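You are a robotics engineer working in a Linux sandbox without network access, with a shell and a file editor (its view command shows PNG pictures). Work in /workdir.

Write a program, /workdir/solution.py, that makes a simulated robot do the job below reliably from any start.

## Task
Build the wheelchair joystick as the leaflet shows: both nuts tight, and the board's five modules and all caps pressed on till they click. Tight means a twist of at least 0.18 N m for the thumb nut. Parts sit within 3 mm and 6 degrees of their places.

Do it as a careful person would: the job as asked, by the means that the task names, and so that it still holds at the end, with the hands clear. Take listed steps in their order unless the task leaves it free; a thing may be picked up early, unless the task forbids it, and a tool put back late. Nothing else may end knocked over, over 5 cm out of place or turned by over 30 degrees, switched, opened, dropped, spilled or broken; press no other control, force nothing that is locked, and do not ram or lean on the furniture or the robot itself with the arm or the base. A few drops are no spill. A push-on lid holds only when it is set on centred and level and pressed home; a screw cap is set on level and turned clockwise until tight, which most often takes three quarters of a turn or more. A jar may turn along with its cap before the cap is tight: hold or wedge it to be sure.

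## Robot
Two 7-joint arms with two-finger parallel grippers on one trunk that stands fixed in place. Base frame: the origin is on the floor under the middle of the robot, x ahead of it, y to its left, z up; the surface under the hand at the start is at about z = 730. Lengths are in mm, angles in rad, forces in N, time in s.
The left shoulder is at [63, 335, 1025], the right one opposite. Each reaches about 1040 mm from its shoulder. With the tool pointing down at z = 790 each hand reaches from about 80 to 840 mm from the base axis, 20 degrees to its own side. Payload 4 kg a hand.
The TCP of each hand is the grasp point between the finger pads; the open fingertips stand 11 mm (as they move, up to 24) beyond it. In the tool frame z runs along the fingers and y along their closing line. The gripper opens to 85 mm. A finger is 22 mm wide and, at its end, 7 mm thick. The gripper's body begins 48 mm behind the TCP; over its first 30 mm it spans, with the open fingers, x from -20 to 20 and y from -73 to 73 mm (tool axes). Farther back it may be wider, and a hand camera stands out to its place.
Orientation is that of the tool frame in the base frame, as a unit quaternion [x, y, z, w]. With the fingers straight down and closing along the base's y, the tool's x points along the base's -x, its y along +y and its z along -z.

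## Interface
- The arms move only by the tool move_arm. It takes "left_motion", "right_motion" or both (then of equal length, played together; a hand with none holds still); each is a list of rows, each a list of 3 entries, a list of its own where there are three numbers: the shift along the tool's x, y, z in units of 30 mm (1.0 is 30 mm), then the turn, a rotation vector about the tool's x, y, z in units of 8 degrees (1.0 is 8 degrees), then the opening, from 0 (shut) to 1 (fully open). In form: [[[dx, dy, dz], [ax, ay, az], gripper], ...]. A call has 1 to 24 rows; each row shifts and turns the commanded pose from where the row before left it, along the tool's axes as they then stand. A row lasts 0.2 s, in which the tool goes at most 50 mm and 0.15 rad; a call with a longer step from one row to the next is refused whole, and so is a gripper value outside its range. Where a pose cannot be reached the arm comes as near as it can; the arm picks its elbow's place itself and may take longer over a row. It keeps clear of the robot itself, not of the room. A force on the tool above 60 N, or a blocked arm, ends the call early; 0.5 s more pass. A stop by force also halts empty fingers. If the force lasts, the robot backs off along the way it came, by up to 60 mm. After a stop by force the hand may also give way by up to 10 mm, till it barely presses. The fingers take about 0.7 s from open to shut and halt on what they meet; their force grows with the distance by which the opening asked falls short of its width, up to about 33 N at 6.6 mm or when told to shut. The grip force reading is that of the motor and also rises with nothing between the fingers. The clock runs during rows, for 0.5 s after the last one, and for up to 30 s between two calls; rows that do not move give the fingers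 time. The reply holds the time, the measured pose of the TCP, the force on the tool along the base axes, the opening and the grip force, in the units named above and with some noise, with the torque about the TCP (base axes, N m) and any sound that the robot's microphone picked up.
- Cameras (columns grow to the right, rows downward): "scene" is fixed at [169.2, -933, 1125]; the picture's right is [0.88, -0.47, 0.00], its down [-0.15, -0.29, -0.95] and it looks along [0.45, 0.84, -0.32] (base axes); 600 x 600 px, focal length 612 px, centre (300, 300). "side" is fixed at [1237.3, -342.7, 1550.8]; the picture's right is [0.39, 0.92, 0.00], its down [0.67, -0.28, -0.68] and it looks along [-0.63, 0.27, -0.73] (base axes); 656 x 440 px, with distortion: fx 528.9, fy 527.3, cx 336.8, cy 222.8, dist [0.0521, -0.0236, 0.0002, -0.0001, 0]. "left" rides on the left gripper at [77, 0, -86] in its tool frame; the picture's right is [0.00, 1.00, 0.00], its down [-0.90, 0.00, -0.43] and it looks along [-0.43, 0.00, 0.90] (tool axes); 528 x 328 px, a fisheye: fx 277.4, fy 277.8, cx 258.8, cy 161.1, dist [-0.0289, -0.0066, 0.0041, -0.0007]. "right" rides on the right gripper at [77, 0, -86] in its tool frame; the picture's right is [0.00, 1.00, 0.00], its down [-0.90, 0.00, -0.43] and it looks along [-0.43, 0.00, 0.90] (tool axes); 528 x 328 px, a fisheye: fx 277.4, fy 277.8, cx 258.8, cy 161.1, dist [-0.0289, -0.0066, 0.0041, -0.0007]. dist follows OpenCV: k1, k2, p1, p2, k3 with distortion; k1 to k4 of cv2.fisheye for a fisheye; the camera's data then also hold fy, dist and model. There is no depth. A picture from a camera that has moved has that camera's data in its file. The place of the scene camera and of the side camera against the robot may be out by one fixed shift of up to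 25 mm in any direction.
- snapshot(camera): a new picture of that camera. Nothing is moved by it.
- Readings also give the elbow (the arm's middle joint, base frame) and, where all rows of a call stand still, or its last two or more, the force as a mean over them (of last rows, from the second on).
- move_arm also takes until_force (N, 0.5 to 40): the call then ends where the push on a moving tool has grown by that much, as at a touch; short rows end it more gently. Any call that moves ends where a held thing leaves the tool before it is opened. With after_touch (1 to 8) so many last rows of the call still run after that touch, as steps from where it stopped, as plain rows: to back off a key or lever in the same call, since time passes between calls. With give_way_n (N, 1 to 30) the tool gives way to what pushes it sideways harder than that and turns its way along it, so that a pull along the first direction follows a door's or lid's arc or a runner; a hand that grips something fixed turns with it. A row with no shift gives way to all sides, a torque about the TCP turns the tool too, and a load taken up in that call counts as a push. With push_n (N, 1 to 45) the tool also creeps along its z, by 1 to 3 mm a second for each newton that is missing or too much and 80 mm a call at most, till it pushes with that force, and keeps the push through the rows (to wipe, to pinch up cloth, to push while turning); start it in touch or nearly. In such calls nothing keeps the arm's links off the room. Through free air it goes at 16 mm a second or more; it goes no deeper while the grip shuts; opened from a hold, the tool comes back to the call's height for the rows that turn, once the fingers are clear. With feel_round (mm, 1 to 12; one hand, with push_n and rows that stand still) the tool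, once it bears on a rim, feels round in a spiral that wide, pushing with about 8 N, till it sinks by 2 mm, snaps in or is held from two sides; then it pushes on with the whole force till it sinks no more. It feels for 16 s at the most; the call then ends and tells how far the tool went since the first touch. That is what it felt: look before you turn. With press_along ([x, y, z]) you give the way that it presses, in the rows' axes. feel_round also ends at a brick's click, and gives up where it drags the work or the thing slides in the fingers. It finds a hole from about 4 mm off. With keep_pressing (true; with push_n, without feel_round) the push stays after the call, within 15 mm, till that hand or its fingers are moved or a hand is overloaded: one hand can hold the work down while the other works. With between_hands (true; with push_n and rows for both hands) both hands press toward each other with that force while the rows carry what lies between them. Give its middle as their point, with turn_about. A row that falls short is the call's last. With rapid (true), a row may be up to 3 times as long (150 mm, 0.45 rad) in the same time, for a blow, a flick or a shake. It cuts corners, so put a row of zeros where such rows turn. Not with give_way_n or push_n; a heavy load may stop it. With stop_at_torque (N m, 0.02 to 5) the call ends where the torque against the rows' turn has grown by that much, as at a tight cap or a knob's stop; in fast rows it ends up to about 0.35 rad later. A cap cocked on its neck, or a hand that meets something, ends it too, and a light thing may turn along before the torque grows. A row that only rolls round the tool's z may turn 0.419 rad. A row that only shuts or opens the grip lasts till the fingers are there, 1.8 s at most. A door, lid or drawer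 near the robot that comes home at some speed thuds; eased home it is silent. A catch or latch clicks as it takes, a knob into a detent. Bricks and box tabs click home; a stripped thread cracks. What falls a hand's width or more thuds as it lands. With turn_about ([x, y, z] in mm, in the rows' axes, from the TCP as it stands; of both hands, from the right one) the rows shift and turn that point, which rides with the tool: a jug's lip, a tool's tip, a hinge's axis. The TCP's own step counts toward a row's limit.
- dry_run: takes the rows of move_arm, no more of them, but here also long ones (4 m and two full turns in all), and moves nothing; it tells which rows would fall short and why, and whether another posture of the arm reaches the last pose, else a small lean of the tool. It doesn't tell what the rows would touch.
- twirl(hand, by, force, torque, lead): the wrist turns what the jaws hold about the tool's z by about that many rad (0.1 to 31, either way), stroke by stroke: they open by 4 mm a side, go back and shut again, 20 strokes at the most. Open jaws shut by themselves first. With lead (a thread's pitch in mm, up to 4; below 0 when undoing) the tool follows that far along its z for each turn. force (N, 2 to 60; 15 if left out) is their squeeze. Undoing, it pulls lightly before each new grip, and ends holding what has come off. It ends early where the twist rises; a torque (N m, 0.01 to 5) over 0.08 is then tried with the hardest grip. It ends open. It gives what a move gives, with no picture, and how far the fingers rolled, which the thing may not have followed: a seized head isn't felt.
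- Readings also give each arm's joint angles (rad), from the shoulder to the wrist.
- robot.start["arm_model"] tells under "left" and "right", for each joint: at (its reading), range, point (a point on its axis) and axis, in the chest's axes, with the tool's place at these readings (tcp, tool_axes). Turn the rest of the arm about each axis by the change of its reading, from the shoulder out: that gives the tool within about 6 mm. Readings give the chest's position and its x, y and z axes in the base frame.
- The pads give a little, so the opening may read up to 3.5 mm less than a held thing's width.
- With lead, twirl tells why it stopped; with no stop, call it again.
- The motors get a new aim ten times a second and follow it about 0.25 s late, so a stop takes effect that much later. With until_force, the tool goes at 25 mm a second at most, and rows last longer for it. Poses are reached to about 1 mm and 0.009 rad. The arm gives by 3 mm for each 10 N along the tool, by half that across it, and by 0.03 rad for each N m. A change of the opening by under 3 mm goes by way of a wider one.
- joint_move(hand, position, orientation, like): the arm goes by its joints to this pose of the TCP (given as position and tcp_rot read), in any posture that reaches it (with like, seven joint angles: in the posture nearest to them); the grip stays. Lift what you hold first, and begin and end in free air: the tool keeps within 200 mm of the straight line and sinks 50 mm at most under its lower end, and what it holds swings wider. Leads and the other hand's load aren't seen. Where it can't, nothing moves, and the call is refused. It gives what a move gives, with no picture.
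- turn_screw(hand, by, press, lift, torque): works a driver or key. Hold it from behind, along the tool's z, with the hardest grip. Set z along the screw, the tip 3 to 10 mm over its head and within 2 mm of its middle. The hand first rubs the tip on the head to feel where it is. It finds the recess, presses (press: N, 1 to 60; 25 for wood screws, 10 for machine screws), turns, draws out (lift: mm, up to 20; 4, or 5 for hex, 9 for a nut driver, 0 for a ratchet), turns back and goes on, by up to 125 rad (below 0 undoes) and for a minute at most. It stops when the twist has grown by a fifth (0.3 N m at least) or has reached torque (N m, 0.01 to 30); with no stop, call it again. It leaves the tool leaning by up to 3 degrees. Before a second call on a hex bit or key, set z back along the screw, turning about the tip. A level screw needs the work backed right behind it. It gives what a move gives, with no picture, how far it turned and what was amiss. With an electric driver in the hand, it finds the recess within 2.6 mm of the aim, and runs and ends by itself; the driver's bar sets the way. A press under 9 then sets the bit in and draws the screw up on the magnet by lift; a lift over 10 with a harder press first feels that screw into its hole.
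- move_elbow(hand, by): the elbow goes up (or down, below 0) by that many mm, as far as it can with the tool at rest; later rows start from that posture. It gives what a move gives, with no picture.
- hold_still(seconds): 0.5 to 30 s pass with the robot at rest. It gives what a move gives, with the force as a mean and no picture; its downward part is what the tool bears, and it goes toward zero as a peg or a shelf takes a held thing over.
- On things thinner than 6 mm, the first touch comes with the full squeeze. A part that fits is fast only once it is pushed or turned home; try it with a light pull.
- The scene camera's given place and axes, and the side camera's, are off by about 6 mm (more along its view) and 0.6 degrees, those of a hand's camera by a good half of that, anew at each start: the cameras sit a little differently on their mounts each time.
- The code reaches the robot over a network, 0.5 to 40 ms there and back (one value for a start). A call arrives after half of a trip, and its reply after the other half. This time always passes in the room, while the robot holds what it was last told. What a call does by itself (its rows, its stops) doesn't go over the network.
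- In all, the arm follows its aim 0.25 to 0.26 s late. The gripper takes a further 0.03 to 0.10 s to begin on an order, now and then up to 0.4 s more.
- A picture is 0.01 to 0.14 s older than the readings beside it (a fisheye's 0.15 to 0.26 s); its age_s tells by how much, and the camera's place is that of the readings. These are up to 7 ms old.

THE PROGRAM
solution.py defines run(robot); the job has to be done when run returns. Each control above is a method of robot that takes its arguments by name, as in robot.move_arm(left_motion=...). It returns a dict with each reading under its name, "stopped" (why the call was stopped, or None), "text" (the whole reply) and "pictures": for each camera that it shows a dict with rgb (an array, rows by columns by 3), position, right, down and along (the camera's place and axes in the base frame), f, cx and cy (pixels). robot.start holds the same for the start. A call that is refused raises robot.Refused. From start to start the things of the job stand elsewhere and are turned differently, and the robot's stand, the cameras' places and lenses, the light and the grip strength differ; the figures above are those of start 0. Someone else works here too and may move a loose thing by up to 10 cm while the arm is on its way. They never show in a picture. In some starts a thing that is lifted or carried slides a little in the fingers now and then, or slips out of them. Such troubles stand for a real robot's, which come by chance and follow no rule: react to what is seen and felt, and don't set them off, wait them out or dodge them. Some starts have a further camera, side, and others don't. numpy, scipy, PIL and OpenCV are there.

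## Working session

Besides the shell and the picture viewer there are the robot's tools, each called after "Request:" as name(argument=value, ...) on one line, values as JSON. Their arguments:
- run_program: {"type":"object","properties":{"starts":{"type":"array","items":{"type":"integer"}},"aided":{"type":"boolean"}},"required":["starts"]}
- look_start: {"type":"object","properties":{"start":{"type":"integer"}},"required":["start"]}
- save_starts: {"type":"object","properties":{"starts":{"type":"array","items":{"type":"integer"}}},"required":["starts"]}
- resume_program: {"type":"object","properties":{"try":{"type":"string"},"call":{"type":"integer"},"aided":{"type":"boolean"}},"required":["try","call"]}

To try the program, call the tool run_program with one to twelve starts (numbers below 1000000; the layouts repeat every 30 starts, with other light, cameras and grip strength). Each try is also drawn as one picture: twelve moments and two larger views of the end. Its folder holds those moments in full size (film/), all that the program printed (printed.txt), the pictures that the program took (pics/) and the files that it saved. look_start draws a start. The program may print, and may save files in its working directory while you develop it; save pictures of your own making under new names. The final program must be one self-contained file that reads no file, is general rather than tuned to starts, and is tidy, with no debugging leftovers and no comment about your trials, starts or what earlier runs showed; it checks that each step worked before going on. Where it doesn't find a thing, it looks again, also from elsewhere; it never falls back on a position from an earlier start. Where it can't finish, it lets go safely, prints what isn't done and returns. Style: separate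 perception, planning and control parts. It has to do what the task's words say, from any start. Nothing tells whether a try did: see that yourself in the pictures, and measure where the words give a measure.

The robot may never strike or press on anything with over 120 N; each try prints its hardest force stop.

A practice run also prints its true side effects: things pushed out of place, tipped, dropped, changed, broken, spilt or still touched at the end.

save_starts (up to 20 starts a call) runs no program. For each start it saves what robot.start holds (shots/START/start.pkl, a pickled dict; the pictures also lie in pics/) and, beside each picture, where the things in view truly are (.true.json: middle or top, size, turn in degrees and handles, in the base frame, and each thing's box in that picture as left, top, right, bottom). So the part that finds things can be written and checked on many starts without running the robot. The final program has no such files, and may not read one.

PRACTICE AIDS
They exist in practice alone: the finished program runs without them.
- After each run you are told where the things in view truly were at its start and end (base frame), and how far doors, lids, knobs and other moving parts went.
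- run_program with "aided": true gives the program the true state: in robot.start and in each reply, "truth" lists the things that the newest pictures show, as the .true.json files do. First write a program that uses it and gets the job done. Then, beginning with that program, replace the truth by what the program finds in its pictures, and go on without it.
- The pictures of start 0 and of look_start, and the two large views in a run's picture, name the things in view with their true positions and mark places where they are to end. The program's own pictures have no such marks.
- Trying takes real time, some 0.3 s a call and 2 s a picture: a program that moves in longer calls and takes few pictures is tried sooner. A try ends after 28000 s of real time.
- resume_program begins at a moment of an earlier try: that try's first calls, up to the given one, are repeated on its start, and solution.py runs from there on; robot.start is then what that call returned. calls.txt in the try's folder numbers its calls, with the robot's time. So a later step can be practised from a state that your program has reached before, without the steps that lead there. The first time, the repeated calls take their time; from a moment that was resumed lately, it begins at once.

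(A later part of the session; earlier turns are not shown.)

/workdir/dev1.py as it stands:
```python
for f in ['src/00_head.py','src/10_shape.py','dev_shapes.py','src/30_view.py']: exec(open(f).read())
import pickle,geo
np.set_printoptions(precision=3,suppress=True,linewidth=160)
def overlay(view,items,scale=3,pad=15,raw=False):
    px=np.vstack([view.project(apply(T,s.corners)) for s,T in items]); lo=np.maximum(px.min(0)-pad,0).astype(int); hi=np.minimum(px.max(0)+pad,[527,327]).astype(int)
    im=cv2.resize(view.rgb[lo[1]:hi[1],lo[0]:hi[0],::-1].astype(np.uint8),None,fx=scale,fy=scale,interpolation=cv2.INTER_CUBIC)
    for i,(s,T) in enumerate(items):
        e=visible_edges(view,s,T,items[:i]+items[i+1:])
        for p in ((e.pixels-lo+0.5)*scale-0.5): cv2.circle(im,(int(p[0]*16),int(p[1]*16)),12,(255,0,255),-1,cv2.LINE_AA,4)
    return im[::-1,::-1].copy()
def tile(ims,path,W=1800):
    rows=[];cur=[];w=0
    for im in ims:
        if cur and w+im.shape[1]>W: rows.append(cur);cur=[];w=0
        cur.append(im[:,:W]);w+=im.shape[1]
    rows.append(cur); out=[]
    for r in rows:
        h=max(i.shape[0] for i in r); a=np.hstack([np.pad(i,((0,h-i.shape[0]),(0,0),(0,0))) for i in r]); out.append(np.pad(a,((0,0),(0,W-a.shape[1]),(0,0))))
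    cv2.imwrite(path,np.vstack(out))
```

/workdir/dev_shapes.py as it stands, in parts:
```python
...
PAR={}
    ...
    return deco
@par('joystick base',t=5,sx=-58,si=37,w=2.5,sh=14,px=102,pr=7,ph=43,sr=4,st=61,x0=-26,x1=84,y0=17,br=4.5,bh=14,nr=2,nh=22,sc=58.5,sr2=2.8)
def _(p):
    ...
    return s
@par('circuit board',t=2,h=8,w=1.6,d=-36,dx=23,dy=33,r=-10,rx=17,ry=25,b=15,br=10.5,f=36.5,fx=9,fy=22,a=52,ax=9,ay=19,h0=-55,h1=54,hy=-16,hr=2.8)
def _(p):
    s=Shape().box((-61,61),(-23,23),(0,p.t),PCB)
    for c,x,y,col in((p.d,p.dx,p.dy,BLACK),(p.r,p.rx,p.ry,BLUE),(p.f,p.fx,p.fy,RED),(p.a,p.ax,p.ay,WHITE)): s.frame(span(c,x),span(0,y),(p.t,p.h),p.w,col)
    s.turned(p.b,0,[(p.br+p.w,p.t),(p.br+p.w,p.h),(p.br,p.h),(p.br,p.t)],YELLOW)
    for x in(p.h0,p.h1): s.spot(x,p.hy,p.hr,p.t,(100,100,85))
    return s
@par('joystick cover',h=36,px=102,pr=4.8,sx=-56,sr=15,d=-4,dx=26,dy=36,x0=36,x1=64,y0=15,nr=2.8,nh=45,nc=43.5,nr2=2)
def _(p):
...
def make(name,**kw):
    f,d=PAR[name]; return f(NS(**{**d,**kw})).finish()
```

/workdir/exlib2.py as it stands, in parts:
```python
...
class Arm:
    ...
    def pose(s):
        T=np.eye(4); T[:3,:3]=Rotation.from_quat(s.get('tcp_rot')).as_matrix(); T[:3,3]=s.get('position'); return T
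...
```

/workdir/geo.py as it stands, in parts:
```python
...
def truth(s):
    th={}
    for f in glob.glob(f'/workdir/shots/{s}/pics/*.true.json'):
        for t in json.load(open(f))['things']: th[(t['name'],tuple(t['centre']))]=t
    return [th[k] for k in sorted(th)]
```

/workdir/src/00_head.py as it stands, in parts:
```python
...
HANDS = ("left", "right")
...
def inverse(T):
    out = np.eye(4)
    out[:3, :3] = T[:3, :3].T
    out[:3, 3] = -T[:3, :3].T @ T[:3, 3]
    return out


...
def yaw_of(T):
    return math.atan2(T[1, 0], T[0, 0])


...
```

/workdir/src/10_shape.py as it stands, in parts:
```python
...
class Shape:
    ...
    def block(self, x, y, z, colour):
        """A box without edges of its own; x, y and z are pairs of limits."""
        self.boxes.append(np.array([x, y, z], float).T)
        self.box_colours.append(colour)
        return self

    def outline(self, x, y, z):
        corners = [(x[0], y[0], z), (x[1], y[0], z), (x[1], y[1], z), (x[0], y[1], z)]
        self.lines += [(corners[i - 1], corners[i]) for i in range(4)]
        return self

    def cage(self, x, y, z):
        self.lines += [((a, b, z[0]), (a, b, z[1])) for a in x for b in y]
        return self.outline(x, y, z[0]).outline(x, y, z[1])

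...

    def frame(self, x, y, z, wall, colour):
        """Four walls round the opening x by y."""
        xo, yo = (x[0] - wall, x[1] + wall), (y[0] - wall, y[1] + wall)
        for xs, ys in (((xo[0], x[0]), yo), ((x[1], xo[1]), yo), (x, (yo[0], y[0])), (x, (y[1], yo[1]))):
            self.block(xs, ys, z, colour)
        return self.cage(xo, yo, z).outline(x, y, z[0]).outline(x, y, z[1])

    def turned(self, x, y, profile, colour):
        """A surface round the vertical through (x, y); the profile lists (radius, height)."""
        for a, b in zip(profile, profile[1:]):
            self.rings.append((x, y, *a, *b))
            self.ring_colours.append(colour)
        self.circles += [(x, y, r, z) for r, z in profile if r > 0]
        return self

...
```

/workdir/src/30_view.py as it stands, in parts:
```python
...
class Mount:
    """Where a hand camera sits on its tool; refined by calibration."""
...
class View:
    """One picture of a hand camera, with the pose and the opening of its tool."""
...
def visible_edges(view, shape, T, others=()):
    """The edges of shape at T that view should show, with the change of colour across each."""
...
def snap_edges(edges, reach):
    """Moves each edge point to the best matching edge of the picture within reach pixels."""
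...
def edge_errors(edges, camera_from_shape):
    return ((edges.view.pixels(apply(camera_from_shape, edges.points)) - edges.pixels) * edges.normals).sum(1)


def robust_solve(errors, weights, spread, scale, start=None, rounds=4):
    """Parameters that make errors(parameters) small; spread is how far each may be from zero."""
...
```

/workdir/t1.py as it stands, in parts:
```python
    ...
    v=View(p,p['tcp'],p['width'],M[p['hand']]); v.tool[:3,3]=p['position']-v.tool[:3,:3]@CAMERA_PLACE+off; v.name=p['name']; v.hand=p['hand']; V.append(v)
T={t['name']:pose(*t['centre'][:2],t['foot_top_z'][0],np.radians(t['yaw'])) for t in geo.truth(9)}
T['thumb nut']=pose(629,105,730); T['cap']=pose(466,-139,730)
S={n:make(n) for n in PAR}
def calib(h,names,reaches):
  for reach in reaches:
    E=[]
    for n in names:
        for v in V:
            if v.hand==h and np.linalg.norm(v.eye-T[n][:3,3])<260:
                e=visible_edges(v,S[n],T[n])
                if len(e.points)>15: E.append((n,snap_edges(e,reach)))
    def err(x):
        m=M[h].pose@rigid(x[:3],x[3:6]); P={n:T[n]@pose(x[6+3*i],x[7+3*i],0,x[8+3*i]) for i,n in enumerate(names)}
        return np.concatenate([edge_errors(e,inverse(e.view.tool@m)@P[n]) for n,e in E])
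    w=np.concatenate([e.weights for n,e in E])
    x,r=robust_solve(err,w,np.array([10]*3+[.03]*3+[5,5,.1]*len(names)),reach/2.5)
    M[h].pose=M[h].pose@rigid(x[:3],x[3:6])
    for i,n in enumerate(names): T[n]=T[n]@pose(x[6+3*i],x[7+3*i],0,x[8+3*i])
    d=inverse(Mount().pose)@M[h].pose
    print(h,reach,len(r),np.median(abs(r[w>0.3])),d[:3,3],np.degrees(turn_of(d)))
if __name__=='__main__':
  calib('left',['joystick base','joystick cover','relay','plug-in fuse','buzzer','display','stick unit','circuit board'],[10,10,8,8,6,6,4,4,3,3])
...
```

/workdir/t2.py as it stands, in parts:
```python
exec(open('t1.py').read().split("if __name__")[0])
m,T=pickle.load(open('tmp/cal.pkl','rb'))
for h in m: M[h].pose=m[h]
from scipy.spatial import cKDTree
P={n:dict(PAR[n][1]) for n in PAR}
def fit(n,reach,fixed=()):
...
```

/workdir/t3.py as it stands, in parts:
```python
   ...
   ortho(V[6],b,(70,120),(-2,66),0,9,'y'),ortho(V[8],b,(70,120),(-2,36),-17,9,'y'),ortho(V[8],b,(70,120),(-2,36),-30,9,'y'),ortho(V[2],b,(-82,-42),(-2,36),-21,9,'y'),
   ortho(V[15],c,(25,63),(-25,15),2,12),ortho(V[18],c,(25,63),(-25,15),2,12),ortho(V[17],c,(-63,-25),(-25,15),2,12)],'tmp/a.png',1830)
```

Request:
run_program(starts=[13], aided=true)

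```text
start 13: the program ran to its end; ended at 331 s after 165 calls; force stops 0; side effects: none; picture: runs/008_start13/film.png
truly, at the start (base frame, mm): joystick base middle [492.0, 12.0, 760.0], turned -82.0 degrees; stick unit middle [408.0, 242.0, 777.0], turned 139.0 degrees; centring cone middle [645.0, 202.0, 736.0], turned -170.0 degrees; stick gaiter middle [590.0, -124.0, 745.0], turned 14.0 degrees; gaiter ring middle [389.0, -33.0, 735.0], turned -117.0 degrees; goalpost handle middle [516.0, -307.0, 748.0], turned -99.0 degrees; circuit board middle [400.0, 359.0, 748.0], turned -60.0 degrees; joystick cover middle [616.0, 361.0, 752.0], turned -81.0 degrees; handle cap middle [406.0, -161.0, 739.0], turned 47.0 degrees; plug-in fuse middle [583.0, 209.0, 739.0], turned 109.0 degrees; radio module middle [509.0, 431.0, 740.0], turned -41.0 degrees; buzzer middle [482.0, 480.0, 738.0], turned -42.0 degrees; relay middle [344.0, 221.0, 739.0], turned -147.0 degrees; display middle [367.0, 499.0, 744.0], turned 83.0 degrees; thumb nut middle [589.0, -205.0, 737.0], turned 100.0 degrees; thumb nut middle [639.0, -222.0, 737.0], turned 83.0 degrees
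truly, at the end (base frame, mm): joystick base middle [492.0, 12.0, 760.0], turned -82.0 degrees; stick unit middle [408.0, 242.0, 777.0], turned 139.0 degrees; centring cone middle [644.0, 202.0, 736.0], turned -170.0 degrees; stick gaiter middle [588.0, -125.0, 745.0], turned 29.0 degrees; gaiter ring middle [388.0, -33.0, 735.0], turned -117.0 degrees; goalpost handle middle [454.0, -74.0, 748.0], turned -177.0 degrees; circuit board middle [400.0, 359.0, 748.0], turned -60.0 degrees; joystick cover middle [616.0, 361.0, 752.0], turned -81.0 degrees; handle cap middle [348.0, -175.0, 739.0], turned 54.0 degrees; plug-in fuse middle [583.0, 209.0, 739.0], turned 109.0 degrees; radio module middle [509.0, 431.0, 740.0], turned -41.0 degrees; buzzer middle [482.0, 480.0, 738.0], turned -42.0 degrees; relay middle [344.0, 221.0, 739.0], turned -147.0 degrees; display middle [367.0, 499.0, 744.0], turned 83.0 degrees; thumb nut middle [589.0, -205.0, 737.0], turned 100.0 degrees; thumb nut middle [638.0, -223.0, 737.0], turned 82.0 degrees
ip circuit board
SHORT [-38.99277127 -30.14012332 -75.31357415] [-0.00866237  0.0389641  -0.30277896] t: 61.2
left_position: [384.6, 338.4, 880.8]
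left_tcp_rot: [-0.388, 0.884, 0.03, 0.259]
left_wrist_force: [0.7, -1.0, -1.2]
left_wrist_torque: [0.03, 
circuit board [376. 368. 796.] [-0.215  0.257 -0.661  2.531  1.482  0.574  0.546] -2.33
circuit board [382. 391. 788.] [-0.541  0.581 -0.471  2.222  0.592  0.459  0.646] -1.22
circuit board [376. 368. 788.] [-0.272  0.524 -0.19   2.262  0.251  0.372 -0.653] 0.42
circuit board [404. 384. 796.] [-0.449  0.873 -0.283  1.627  0.047  1.211 -0.349] 0.26
circuit board [398. 362. 788.] [-0.035  0.536  0.08   2.199 -0.094  0.41  -1.904] 2.01
circuit board [427. 346. 788.] [-0.632  0.77  -0.866  2.087  0.929  0.733  1.761] -2.65
SHORT [-37.45620429  -0.34415957 -58.50713956] [ 0.00162616  0.0012919  -0.00371628] t: 92.6
left_position: [398.9, 329.1, 865.8]
left_tcp_rot: [-0.25, 0.927, 0.071, 0.27]
left_wrist_force: [-0.4, -0.8, -0.1]
left_wrist_torque: [0.01, 
circuit board [399. 329. 796.] [-0.356  0.497 -1.002  2.532  1.625  0.895  0.62 ] -2.18
circuit board [404. 352. 788.] [-0.606  0.696 -0.766  2.161  0.864  0.625  0.26 ] -1.1
circuit board [398. 329. 788.] [-0.286  0.576 -0.387  2.192  0.487  0.457 -1.011] 0.54
circuit board [426. 345. 796.] [-0.504  0.946 -0.538  1.574  0.19   1.237 -0.585] 0.34
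circuit board [421. 323. 788.] [-0.058  0.565 -0.098  2.124  0.113  0.459 -2.224] 2.13
skip joystick cover
joystick cover [606. 426. 828.] [-0.627  0.99  -0.913  1.386  0.808  1.154  1.025] -1.58
joystick cover [601. 419. 828.] [-0.466  0.862 -0.564  1.412  0.503  1.012 -0.358] 0.0
joystick cover [608. 414. 828.] [-0.255  0.805 -0.18   1.396  0.161  0.958 -1.693] 1.58
skip joystick cover
joystick cover [624. 308. 828.] [-0.387  0.995 -0.883  1.34   0.785  1.161  0.838] -1.37
joystick cover [619. 301. 828.] [-0.239  0.878 -0.548  1.363  0.483  1.037 -0.552] 0.22
joystick cover [626. 296. 828.] [-0.035  0.829 -0.175  1.342  0.157  0.984 -1.897] 1.8
stick gaiter width 36.2 40.8 [ 1.1 -0.6  4.5]
[ 0.1 -0.2 -0.1]
gaiter ring width 54.0 42.2 [-0.4  0.1 -1.3]
[ 0.   0.6 -0.5]
goalpost handle width 25.7 42.4 [ 0.2 -1.3  0.4]
[-0.7 -0.4  0.4]
STOP stopped in row 17 (right hand): the held thing left the tool; the commanded pose is now the measured one
handle cap width 0.0 30.9 [-0.4  0.6  0.1]
[0.5 0.7 0.1]
thumb nut width 26.0 42.7 [-0.1 -0.4  0. ]
[-0.2  1.3 -0.3]
centring cone width 23.4 42.5 [-0.2  0.1  0.2]
[-0.4 -0.4 -0.8]
```

```bash
cd /workdir; cat runs/008_start13/printed.txt | cut -c1-170 | head -32
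```

```text
joystick base [485.  72. 822.] [ 0.12   0.829 -0.719  1.616  0.642  0.942  1.934] -2.44
joystick base [438.  65. 817.] [ 0.916  0.611 -0.016  2.145  1.41   0.504  0.764] -2.05
joystick base [483.  73. 822.] [ 0.449  0.696 -0.152  1.646  0.134  0.808  0.773] -0.87
joystick base [482.  71. 822.] [ 0.679  0.695  0.209  1.648 -0.182  0.819 -0.532] 0.7
joystick base [529.  78. 817.] [ 0.29   1.154 -0.162  0.817 -0.127  1.669 -0.517] 0.49
joystick base [484.  70. 822.] [ 0.74   0.703  0.304  1.642 -0.262  0.838 -2.033] 2.27
joystick base [504. -62. 822.] [ 0.365  1.023 -0.794  1.218  0.719  1.178  1.831] -2.27
joystick base [457. -69. 817.] [ 0.855  0.801 -0.333  1.716  1.18   0.841  1.016] -1.92
joystick base [502. -61. 822.] [ 0.546  0.906 -0.354  1.241  0.319  1.049  0.499] -0.7
joystick base [501. -63. 822.] [ 0.735  0.869  0.016  1.253 -0.01   1.016 -0.859] 0.88
skip joystick base
joystick base [503. -64. 822.] [ 0.913  0.894  0.379  1.246 -0.333  1.063 -2.211] 2.45
skip circuit board
SHORT [-38.99277127 -30.14012332 -75.31357415] [-0.00866237  0.0389641  -0.30277896] t: 61.2
left_position: [384.6, 338.4, 880.8]
left_tcp_rot: [-0.388, 0.884, 0.03, 0.259]
left_wrist_force: [0.7, -1.0, -1.2]
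left_wrist_torque: [0.03, 
circuit board [376. 368. 796.] [-0.215  0.257 -0.661  2.531  1.482  0.574  0.546] -2.33
circuit board [382. 391. 788.] [-0.541  0.581 -0.471  2.222  0.592  0.459  0.646] -1.22
circuit board [376. 368. 788.] [-0.272  0.524 -0.19   2.262  0.251  0.372 -0.653] 0.42
circuit board [404. 384. 796.] [-0.449  0.873 -0.283  1.627  0.047  1.211 -0.349] 0.26
circuit board [398. 362. 788.] [-0.035  0.536  0.08   2.199 -0.094  0.41  -1.904] 2.01
circuit board [427. 346. 788.] [-0.632  0.77  -0.866  2.087  0.929  0.733  1.761] -2.65
SHORT [-37.45620429  -0.34415957 -58.50713956] [ 0.00162616  0.0012919  -0.00371628] t: 92.6
left_position: [398.9, 329.1, 865.8]
left_tcp_rot: [-0.25, 0.927, 0.071, 0.27]
left_wrist_force: [-0.4, -0.8, -0.1]
left_wrist_torque: [0.01, 
circuit board [399. 329. 796.] [-0.356  0.497 -1.002  2.532  1.625  0.895  0.62 ] -2.18
circuit board [404. 352. 788.] [-0.606  0.696 -0.766  2.161  0.864  0.625  0.26 ] -1.1
circuit board [398. 329. 788.] [-0.286  0.576 -0.387  2.192  0.487  0.457 -1.011] 0.54
```

```bash
cd /workdir; cat > t4.py <<'EOF'
exec(open('dev1.py').read())
pics=pickle.load(open('runs/008_start13/pics.pkl','rb'))
out=[]
for i,p in enumerate(pics):
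    n=p['name']
    im=(255*(p['rgb'][...,::-1]/255.)**0.7).astype(np.uint8)
    if 'handle cap' in n: continue
    if n.startswith('under'): im=im[161-65:161+55,259-65:259+65]
    elif n.startswith('held') and pics[i+1]['name'].startswith('under'): im=im[130:290,259-85:259+85]
    else: continue
    im=cv2.resize(im[::-1,::-1],(390,360),interpolation=cv2.INTER_CUBIC); cv2.putText(im,str(i),(3,15),0,0.5,(0,0,255)); out.append(im)
out=[out[k*3+j] for j in range(3) for k in range(5)]
tile(out,'tmp/a.png',1950)
EOF
python3 t4.py
```

```text
(no output)
```

View /workdir/tmp/a.png

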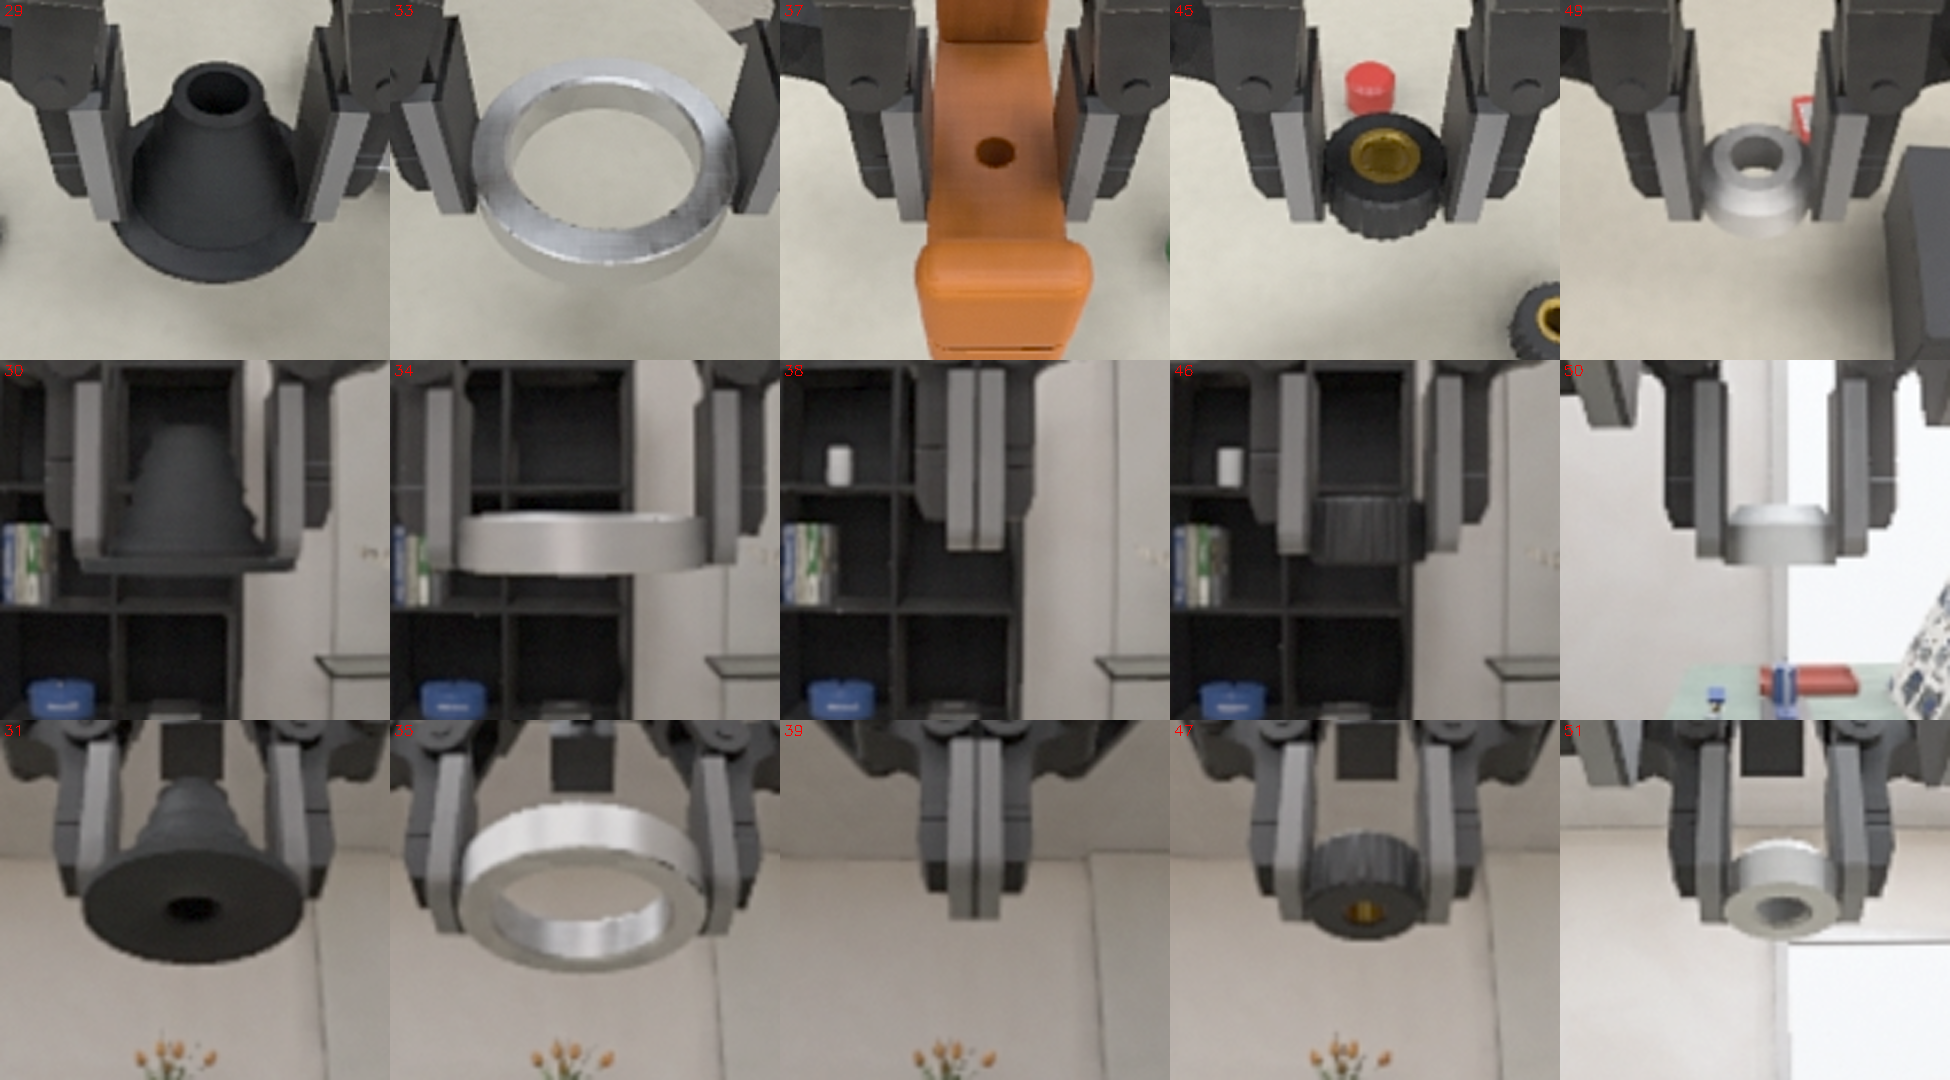

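```bash
cd /workdir; python3 - <<'EOF'
s=open('src/10_shape.py').read()
a=s.index('    def frame('); b=s.index('    def turned(')
s=s[:a]+'''    def frame(self, x, y, z, wall, colour):
        """Four walls round the opening x by y, with a lead-in at the top."""
        xo, yo = (x[0] - wall, x[1] + wall), (y[0] - wall, y[1] + wall)
        throat = z[1] - 1.5
        for thick, zs in ((wall, (z[0], throat)), (wall / 3, (throat, z[1]))):
            for side in (0, 1):
                inward = thick if side == 0 else -thick
                self.block(sorted((xo[side], xo[side] + inward)), yo, zs, colour)
                self.block(xo, sorted((yo[side], yo[side] + inward)), zs, colour)
        return self.cage(xo, yo, z).outline(x, y, z[0]).outline(x, y, throat)

'''+s[b:]
open('src/10_shape.py','w').write(s)
s=open('dev_shapes.py').read()
s=s.replace("t=5,sx=-58,si=37,w=2.5,sh=14,px=102,pr=7,ph=43,sr=4,st=61,x0=-26,x1=84,y0=17,br=4.5,bh=14,nr=2,nh=22","t=6,sx=-55,si=37,w=2.5,sh=16,px=102,pr=6.3,ph=42,sr=4,st=61,x0=-23,x1=85,y0=16.5,br=4.4,bh=15,nr=2,nh=24")
s=s.replace("w=1.6,d=-36,dx=23,dy=33,r=-10,rx=17,ry=25,b=15,br=10.5,f=36.5,fx=9,fy=22,a=52,ax=9,ay=19,h0=-55,h1=54","w=2.2,d=-36,dx=23,dy=33,r=-10,rx=17,ry=25,b=15,br=10.5,f=36,fx=9,fy=22,a=51.5,ax=9,ay=19,h0=-55,h1=53")
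s=s.replace("(p.br+p.w,p.h),(p.br,p.h),(p.br,p.t)]","(p.br+p.w,p.h),(p.br,p.h-1.5),(p.br,p.t)]")
s=s.replace("h=36,px=102,pr=4.8,sx=-56","h=37,px=102,pr=4.8,sx=-55")
open('dev_shapes.py','w').write(s)
EOF
cat > t5.py <<'EOF'
exec(open('dev1.py').read())
pics=pickle.load(open('runs/008_start13/pics.pkl','rb'))[:28]
M={h:Mount() for h in HANDS}
V=[]
for p in pics:
    v=View(p,p['tcp'],p['width'],M[p['hand']]); v.name=p['name']; v.hand=p['hand']; V.append(v)
V=[v for v in V if not v.name.startswith('held')]
print(np.std([v.eye-p['position'] for v,p in zip(V,pics)],0),np.mean([v.eye-p['position'] for v,p in zip(V,pics)],0))
T={t['name']:pose(*t['centre'][:2],t['foot_top_z'][0],np.radians(t['yaw'])) for t in geo.truth(13)}
S={n:make(n) for n in PAR}
src=open('t1.py').read(); exec(src[src.index('def calib'):src.index('if __name')])
src=open('t2.py').read(); exec(src[src.index('from scipy'):src.index('for it,')])
names=['joystick base','joystick cover','circuit board']
if __name__=='__main__':
  calib('left',names,[10,10,8,6,4,3])
  for it,reach in enumerate([3,3,2,2,1.5]):
    for n in names:
        for k in range(2): q=fit(n,reach)
        if it==4: print(n,q,{k:round(float(v),2) for k,v in P[n].items()},T[n][:2,3])
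    calib('left',names,[reach])
  pickle.dump(({h:M[h].pose for h in M},T,P),open('tmp/cal3.pkl','wb'))
  for v in V:
    n=v.name; Tn=T[n]
    for reach in(2,1.5):
        e=snap_edges(visible_edges(v,S[n],Tn),reach)
        x,r=robust_solve(lambda x:edge_errors(e,inverse(v.pose)@Tn@pose(x[0],x[1],0,x[2])),e.weights,np.array([5,5,.1]),0.6)
        Tn=Tn@pose(x[0],x[1],0,x[2])
    D=inverse(T[n])@Tn; print(n,D[:2,3],round(np.degrees(yaw_of(D)),2),np.median(abs(r)).round(2))
  tile([overlay(V[i],[(S[V[i].name],T[V[i].name])],s,5) for i,s in((1,4),(7,4),(12,4),(14,4))],'tmp/a.png',1700)
EOF
time python3 t5.py
```

```text
[0.158 0.174 0.135] [-0.217 -0.537  0.151]
left 10 19356 0.9327644271200977 [ 0.67   0.674 -3.881] [ 0.57  -0.146 -0.457]
left 10 19254 0.8894810178069354 [ 0.677  0.746 -4.059] [ 0.61  -0.142 -0.466]
left 8 19250 0.8514516618246802 [ 0.66   0.759 -4.126] [ 0.599 -0.138 -0.471]
left 6 19247 0.7925745311678606 [ 0.679  0.809 -4.202] [ 0.594 -0.146 -0.474]
left 4 19241 0.7174124213952435 [ 0.703  0.861 -4.322] [ 0.589 -0.156 -0.464]
left 3 19236 0.6574354689647266 [ 0.709  0.786 -4.393] [ 0.545 -0.159 -0.458]
left 3 19326 0.41582877877878194 [ 0.566 -0.222 -4.326] [ 0.183 -0.109 -0.441]
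left 3 19436 0.39625671227407433 [ 0.522 -0.646 -4.355] [ 0.026 -0.092 -0.429]
left 2 19355 0.3559829997989905 [ 0.481 -0.822 -4.385] [-0.044 -0.074 -0.42 ]
left 2 19343 0.35549669297498865 [ 0.479 -0.893 -4.434] [-0.076 -0.073 -0.416]
joystick base (10, np.float64(0.37851062065460017)) {'t': 9.22, 'sx': -55.03, 'si': 37.46, 'w': 2.76, 'sh': 17.99, 'px': 101.91, 'pr': 6.76, 'ph': 42.64, 'sr': 3.96, 'st': 60.08, 'x0': -22.97, 'x1': 85.06, 'y0': 16.37, 'br': 4.31, 'bh': 16.88, 'nr': 1.88, 'nh': 24.92, 'sc': 58.42, 'sr2': 2.82} [492.109  11.534]
joystick cover (6, np.float64(0.20777966954583552)) {'h': 36.99, 'px': 102.11, 'pr': 4.62, 'sx': -55.04, 'sr': 14.83, 'd': -4.0, 'dx': 25.52, 'dy': 35.26, 'x0': 35.93, 'x1': 63.99, 'y0': 15.06, 'nr': 2.87, 'nh': 44.08, 'nc': 42.14, 'nr2': 2.22} [616.277 361.349]
circuit board (11, np.float64(0.3395207816525067)) {'t': 2.51, 'h': 7.21, 'w': 2.23, 'd': -35.93, 'dx': 22.9, 'dy': 32.88, 'r': -9.99, 'rx': 17.21, 'ry': 25.14, 'b': 15.0, 'br': 10.61, 'f': 35.99, 'fx': 9.16, 'fy': 21.98, 'a': 51.47, 'ax': 9.1, 'ay': 19.08, 'h0': -53.37, 'h1': 51.71, 'hy': -15.9, 'hr': 2.05} [400.289 359.132]
left 1.5 19320 0.3318667749297933 [ 0.469 -0.97  -4.456] [-0.11  -0.068 -0.41 ]
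joystick base [ 0.142 -0.051] 0.14 0.37
joystick base [0.248 0.451] -0.02 0.35
joystick base [0.023 0.039] -0.05 0.28
joystick base [-0.042  0.059] 0.02 0.34
joystick base [-0.268 -0.339] 0.15 0.37
joystick base [-0.01   0.099] 0.07 0.32
joystick base [-0.238  0.015] 0.05 0.36
joystick base [0.164 0.152] -0.07 0.31
joystick base [-0.381 -0.103] 0.03 0.46
joystick base [-0.036 -0.068] 0.01 0.29
joystick base [-0.121 -0.081] -0.03 0.62
circuit board [-1.107  0.302] 0.0 0.28
circuit board [0.045 0.17 ] -0.01 0.23
circuit board [-0.094 -0.022] 0.04 0.27
circuit board [ 0.112 -0.127] 0.18 0.32
circuit board [ 0.06  -0.009] -0.0 0.29
circuit board [-0.169 -0.144] -0.02 0.24
circuit board [-0.152 -0.238] -0.09 0.3
circuit board [ 0.111 -0.044] -0.03 0.3
circuit board [0.085 0.053] -0.01 0.26
circuit board [-0.098 -0.585] 0.25 0.32
circuit board [0.097 0.125] -0.02 0.37
joystick cover [ 0.004 -0.077] -0.1 0.15
joystick cover [0.101 0.016] 0.03 0.23
joystick cover [-0.248 -0.043] -0.03 0.18
joystick cover [0.047 0.065] -0.03 0.23
joystick cover [-0.015  0.019] 0.0 0.15
joystick cover [-0.022 -0.017] -0.07 0.26
real	1m6.623s
user	1m7.515s
sys	0m0.791s
```

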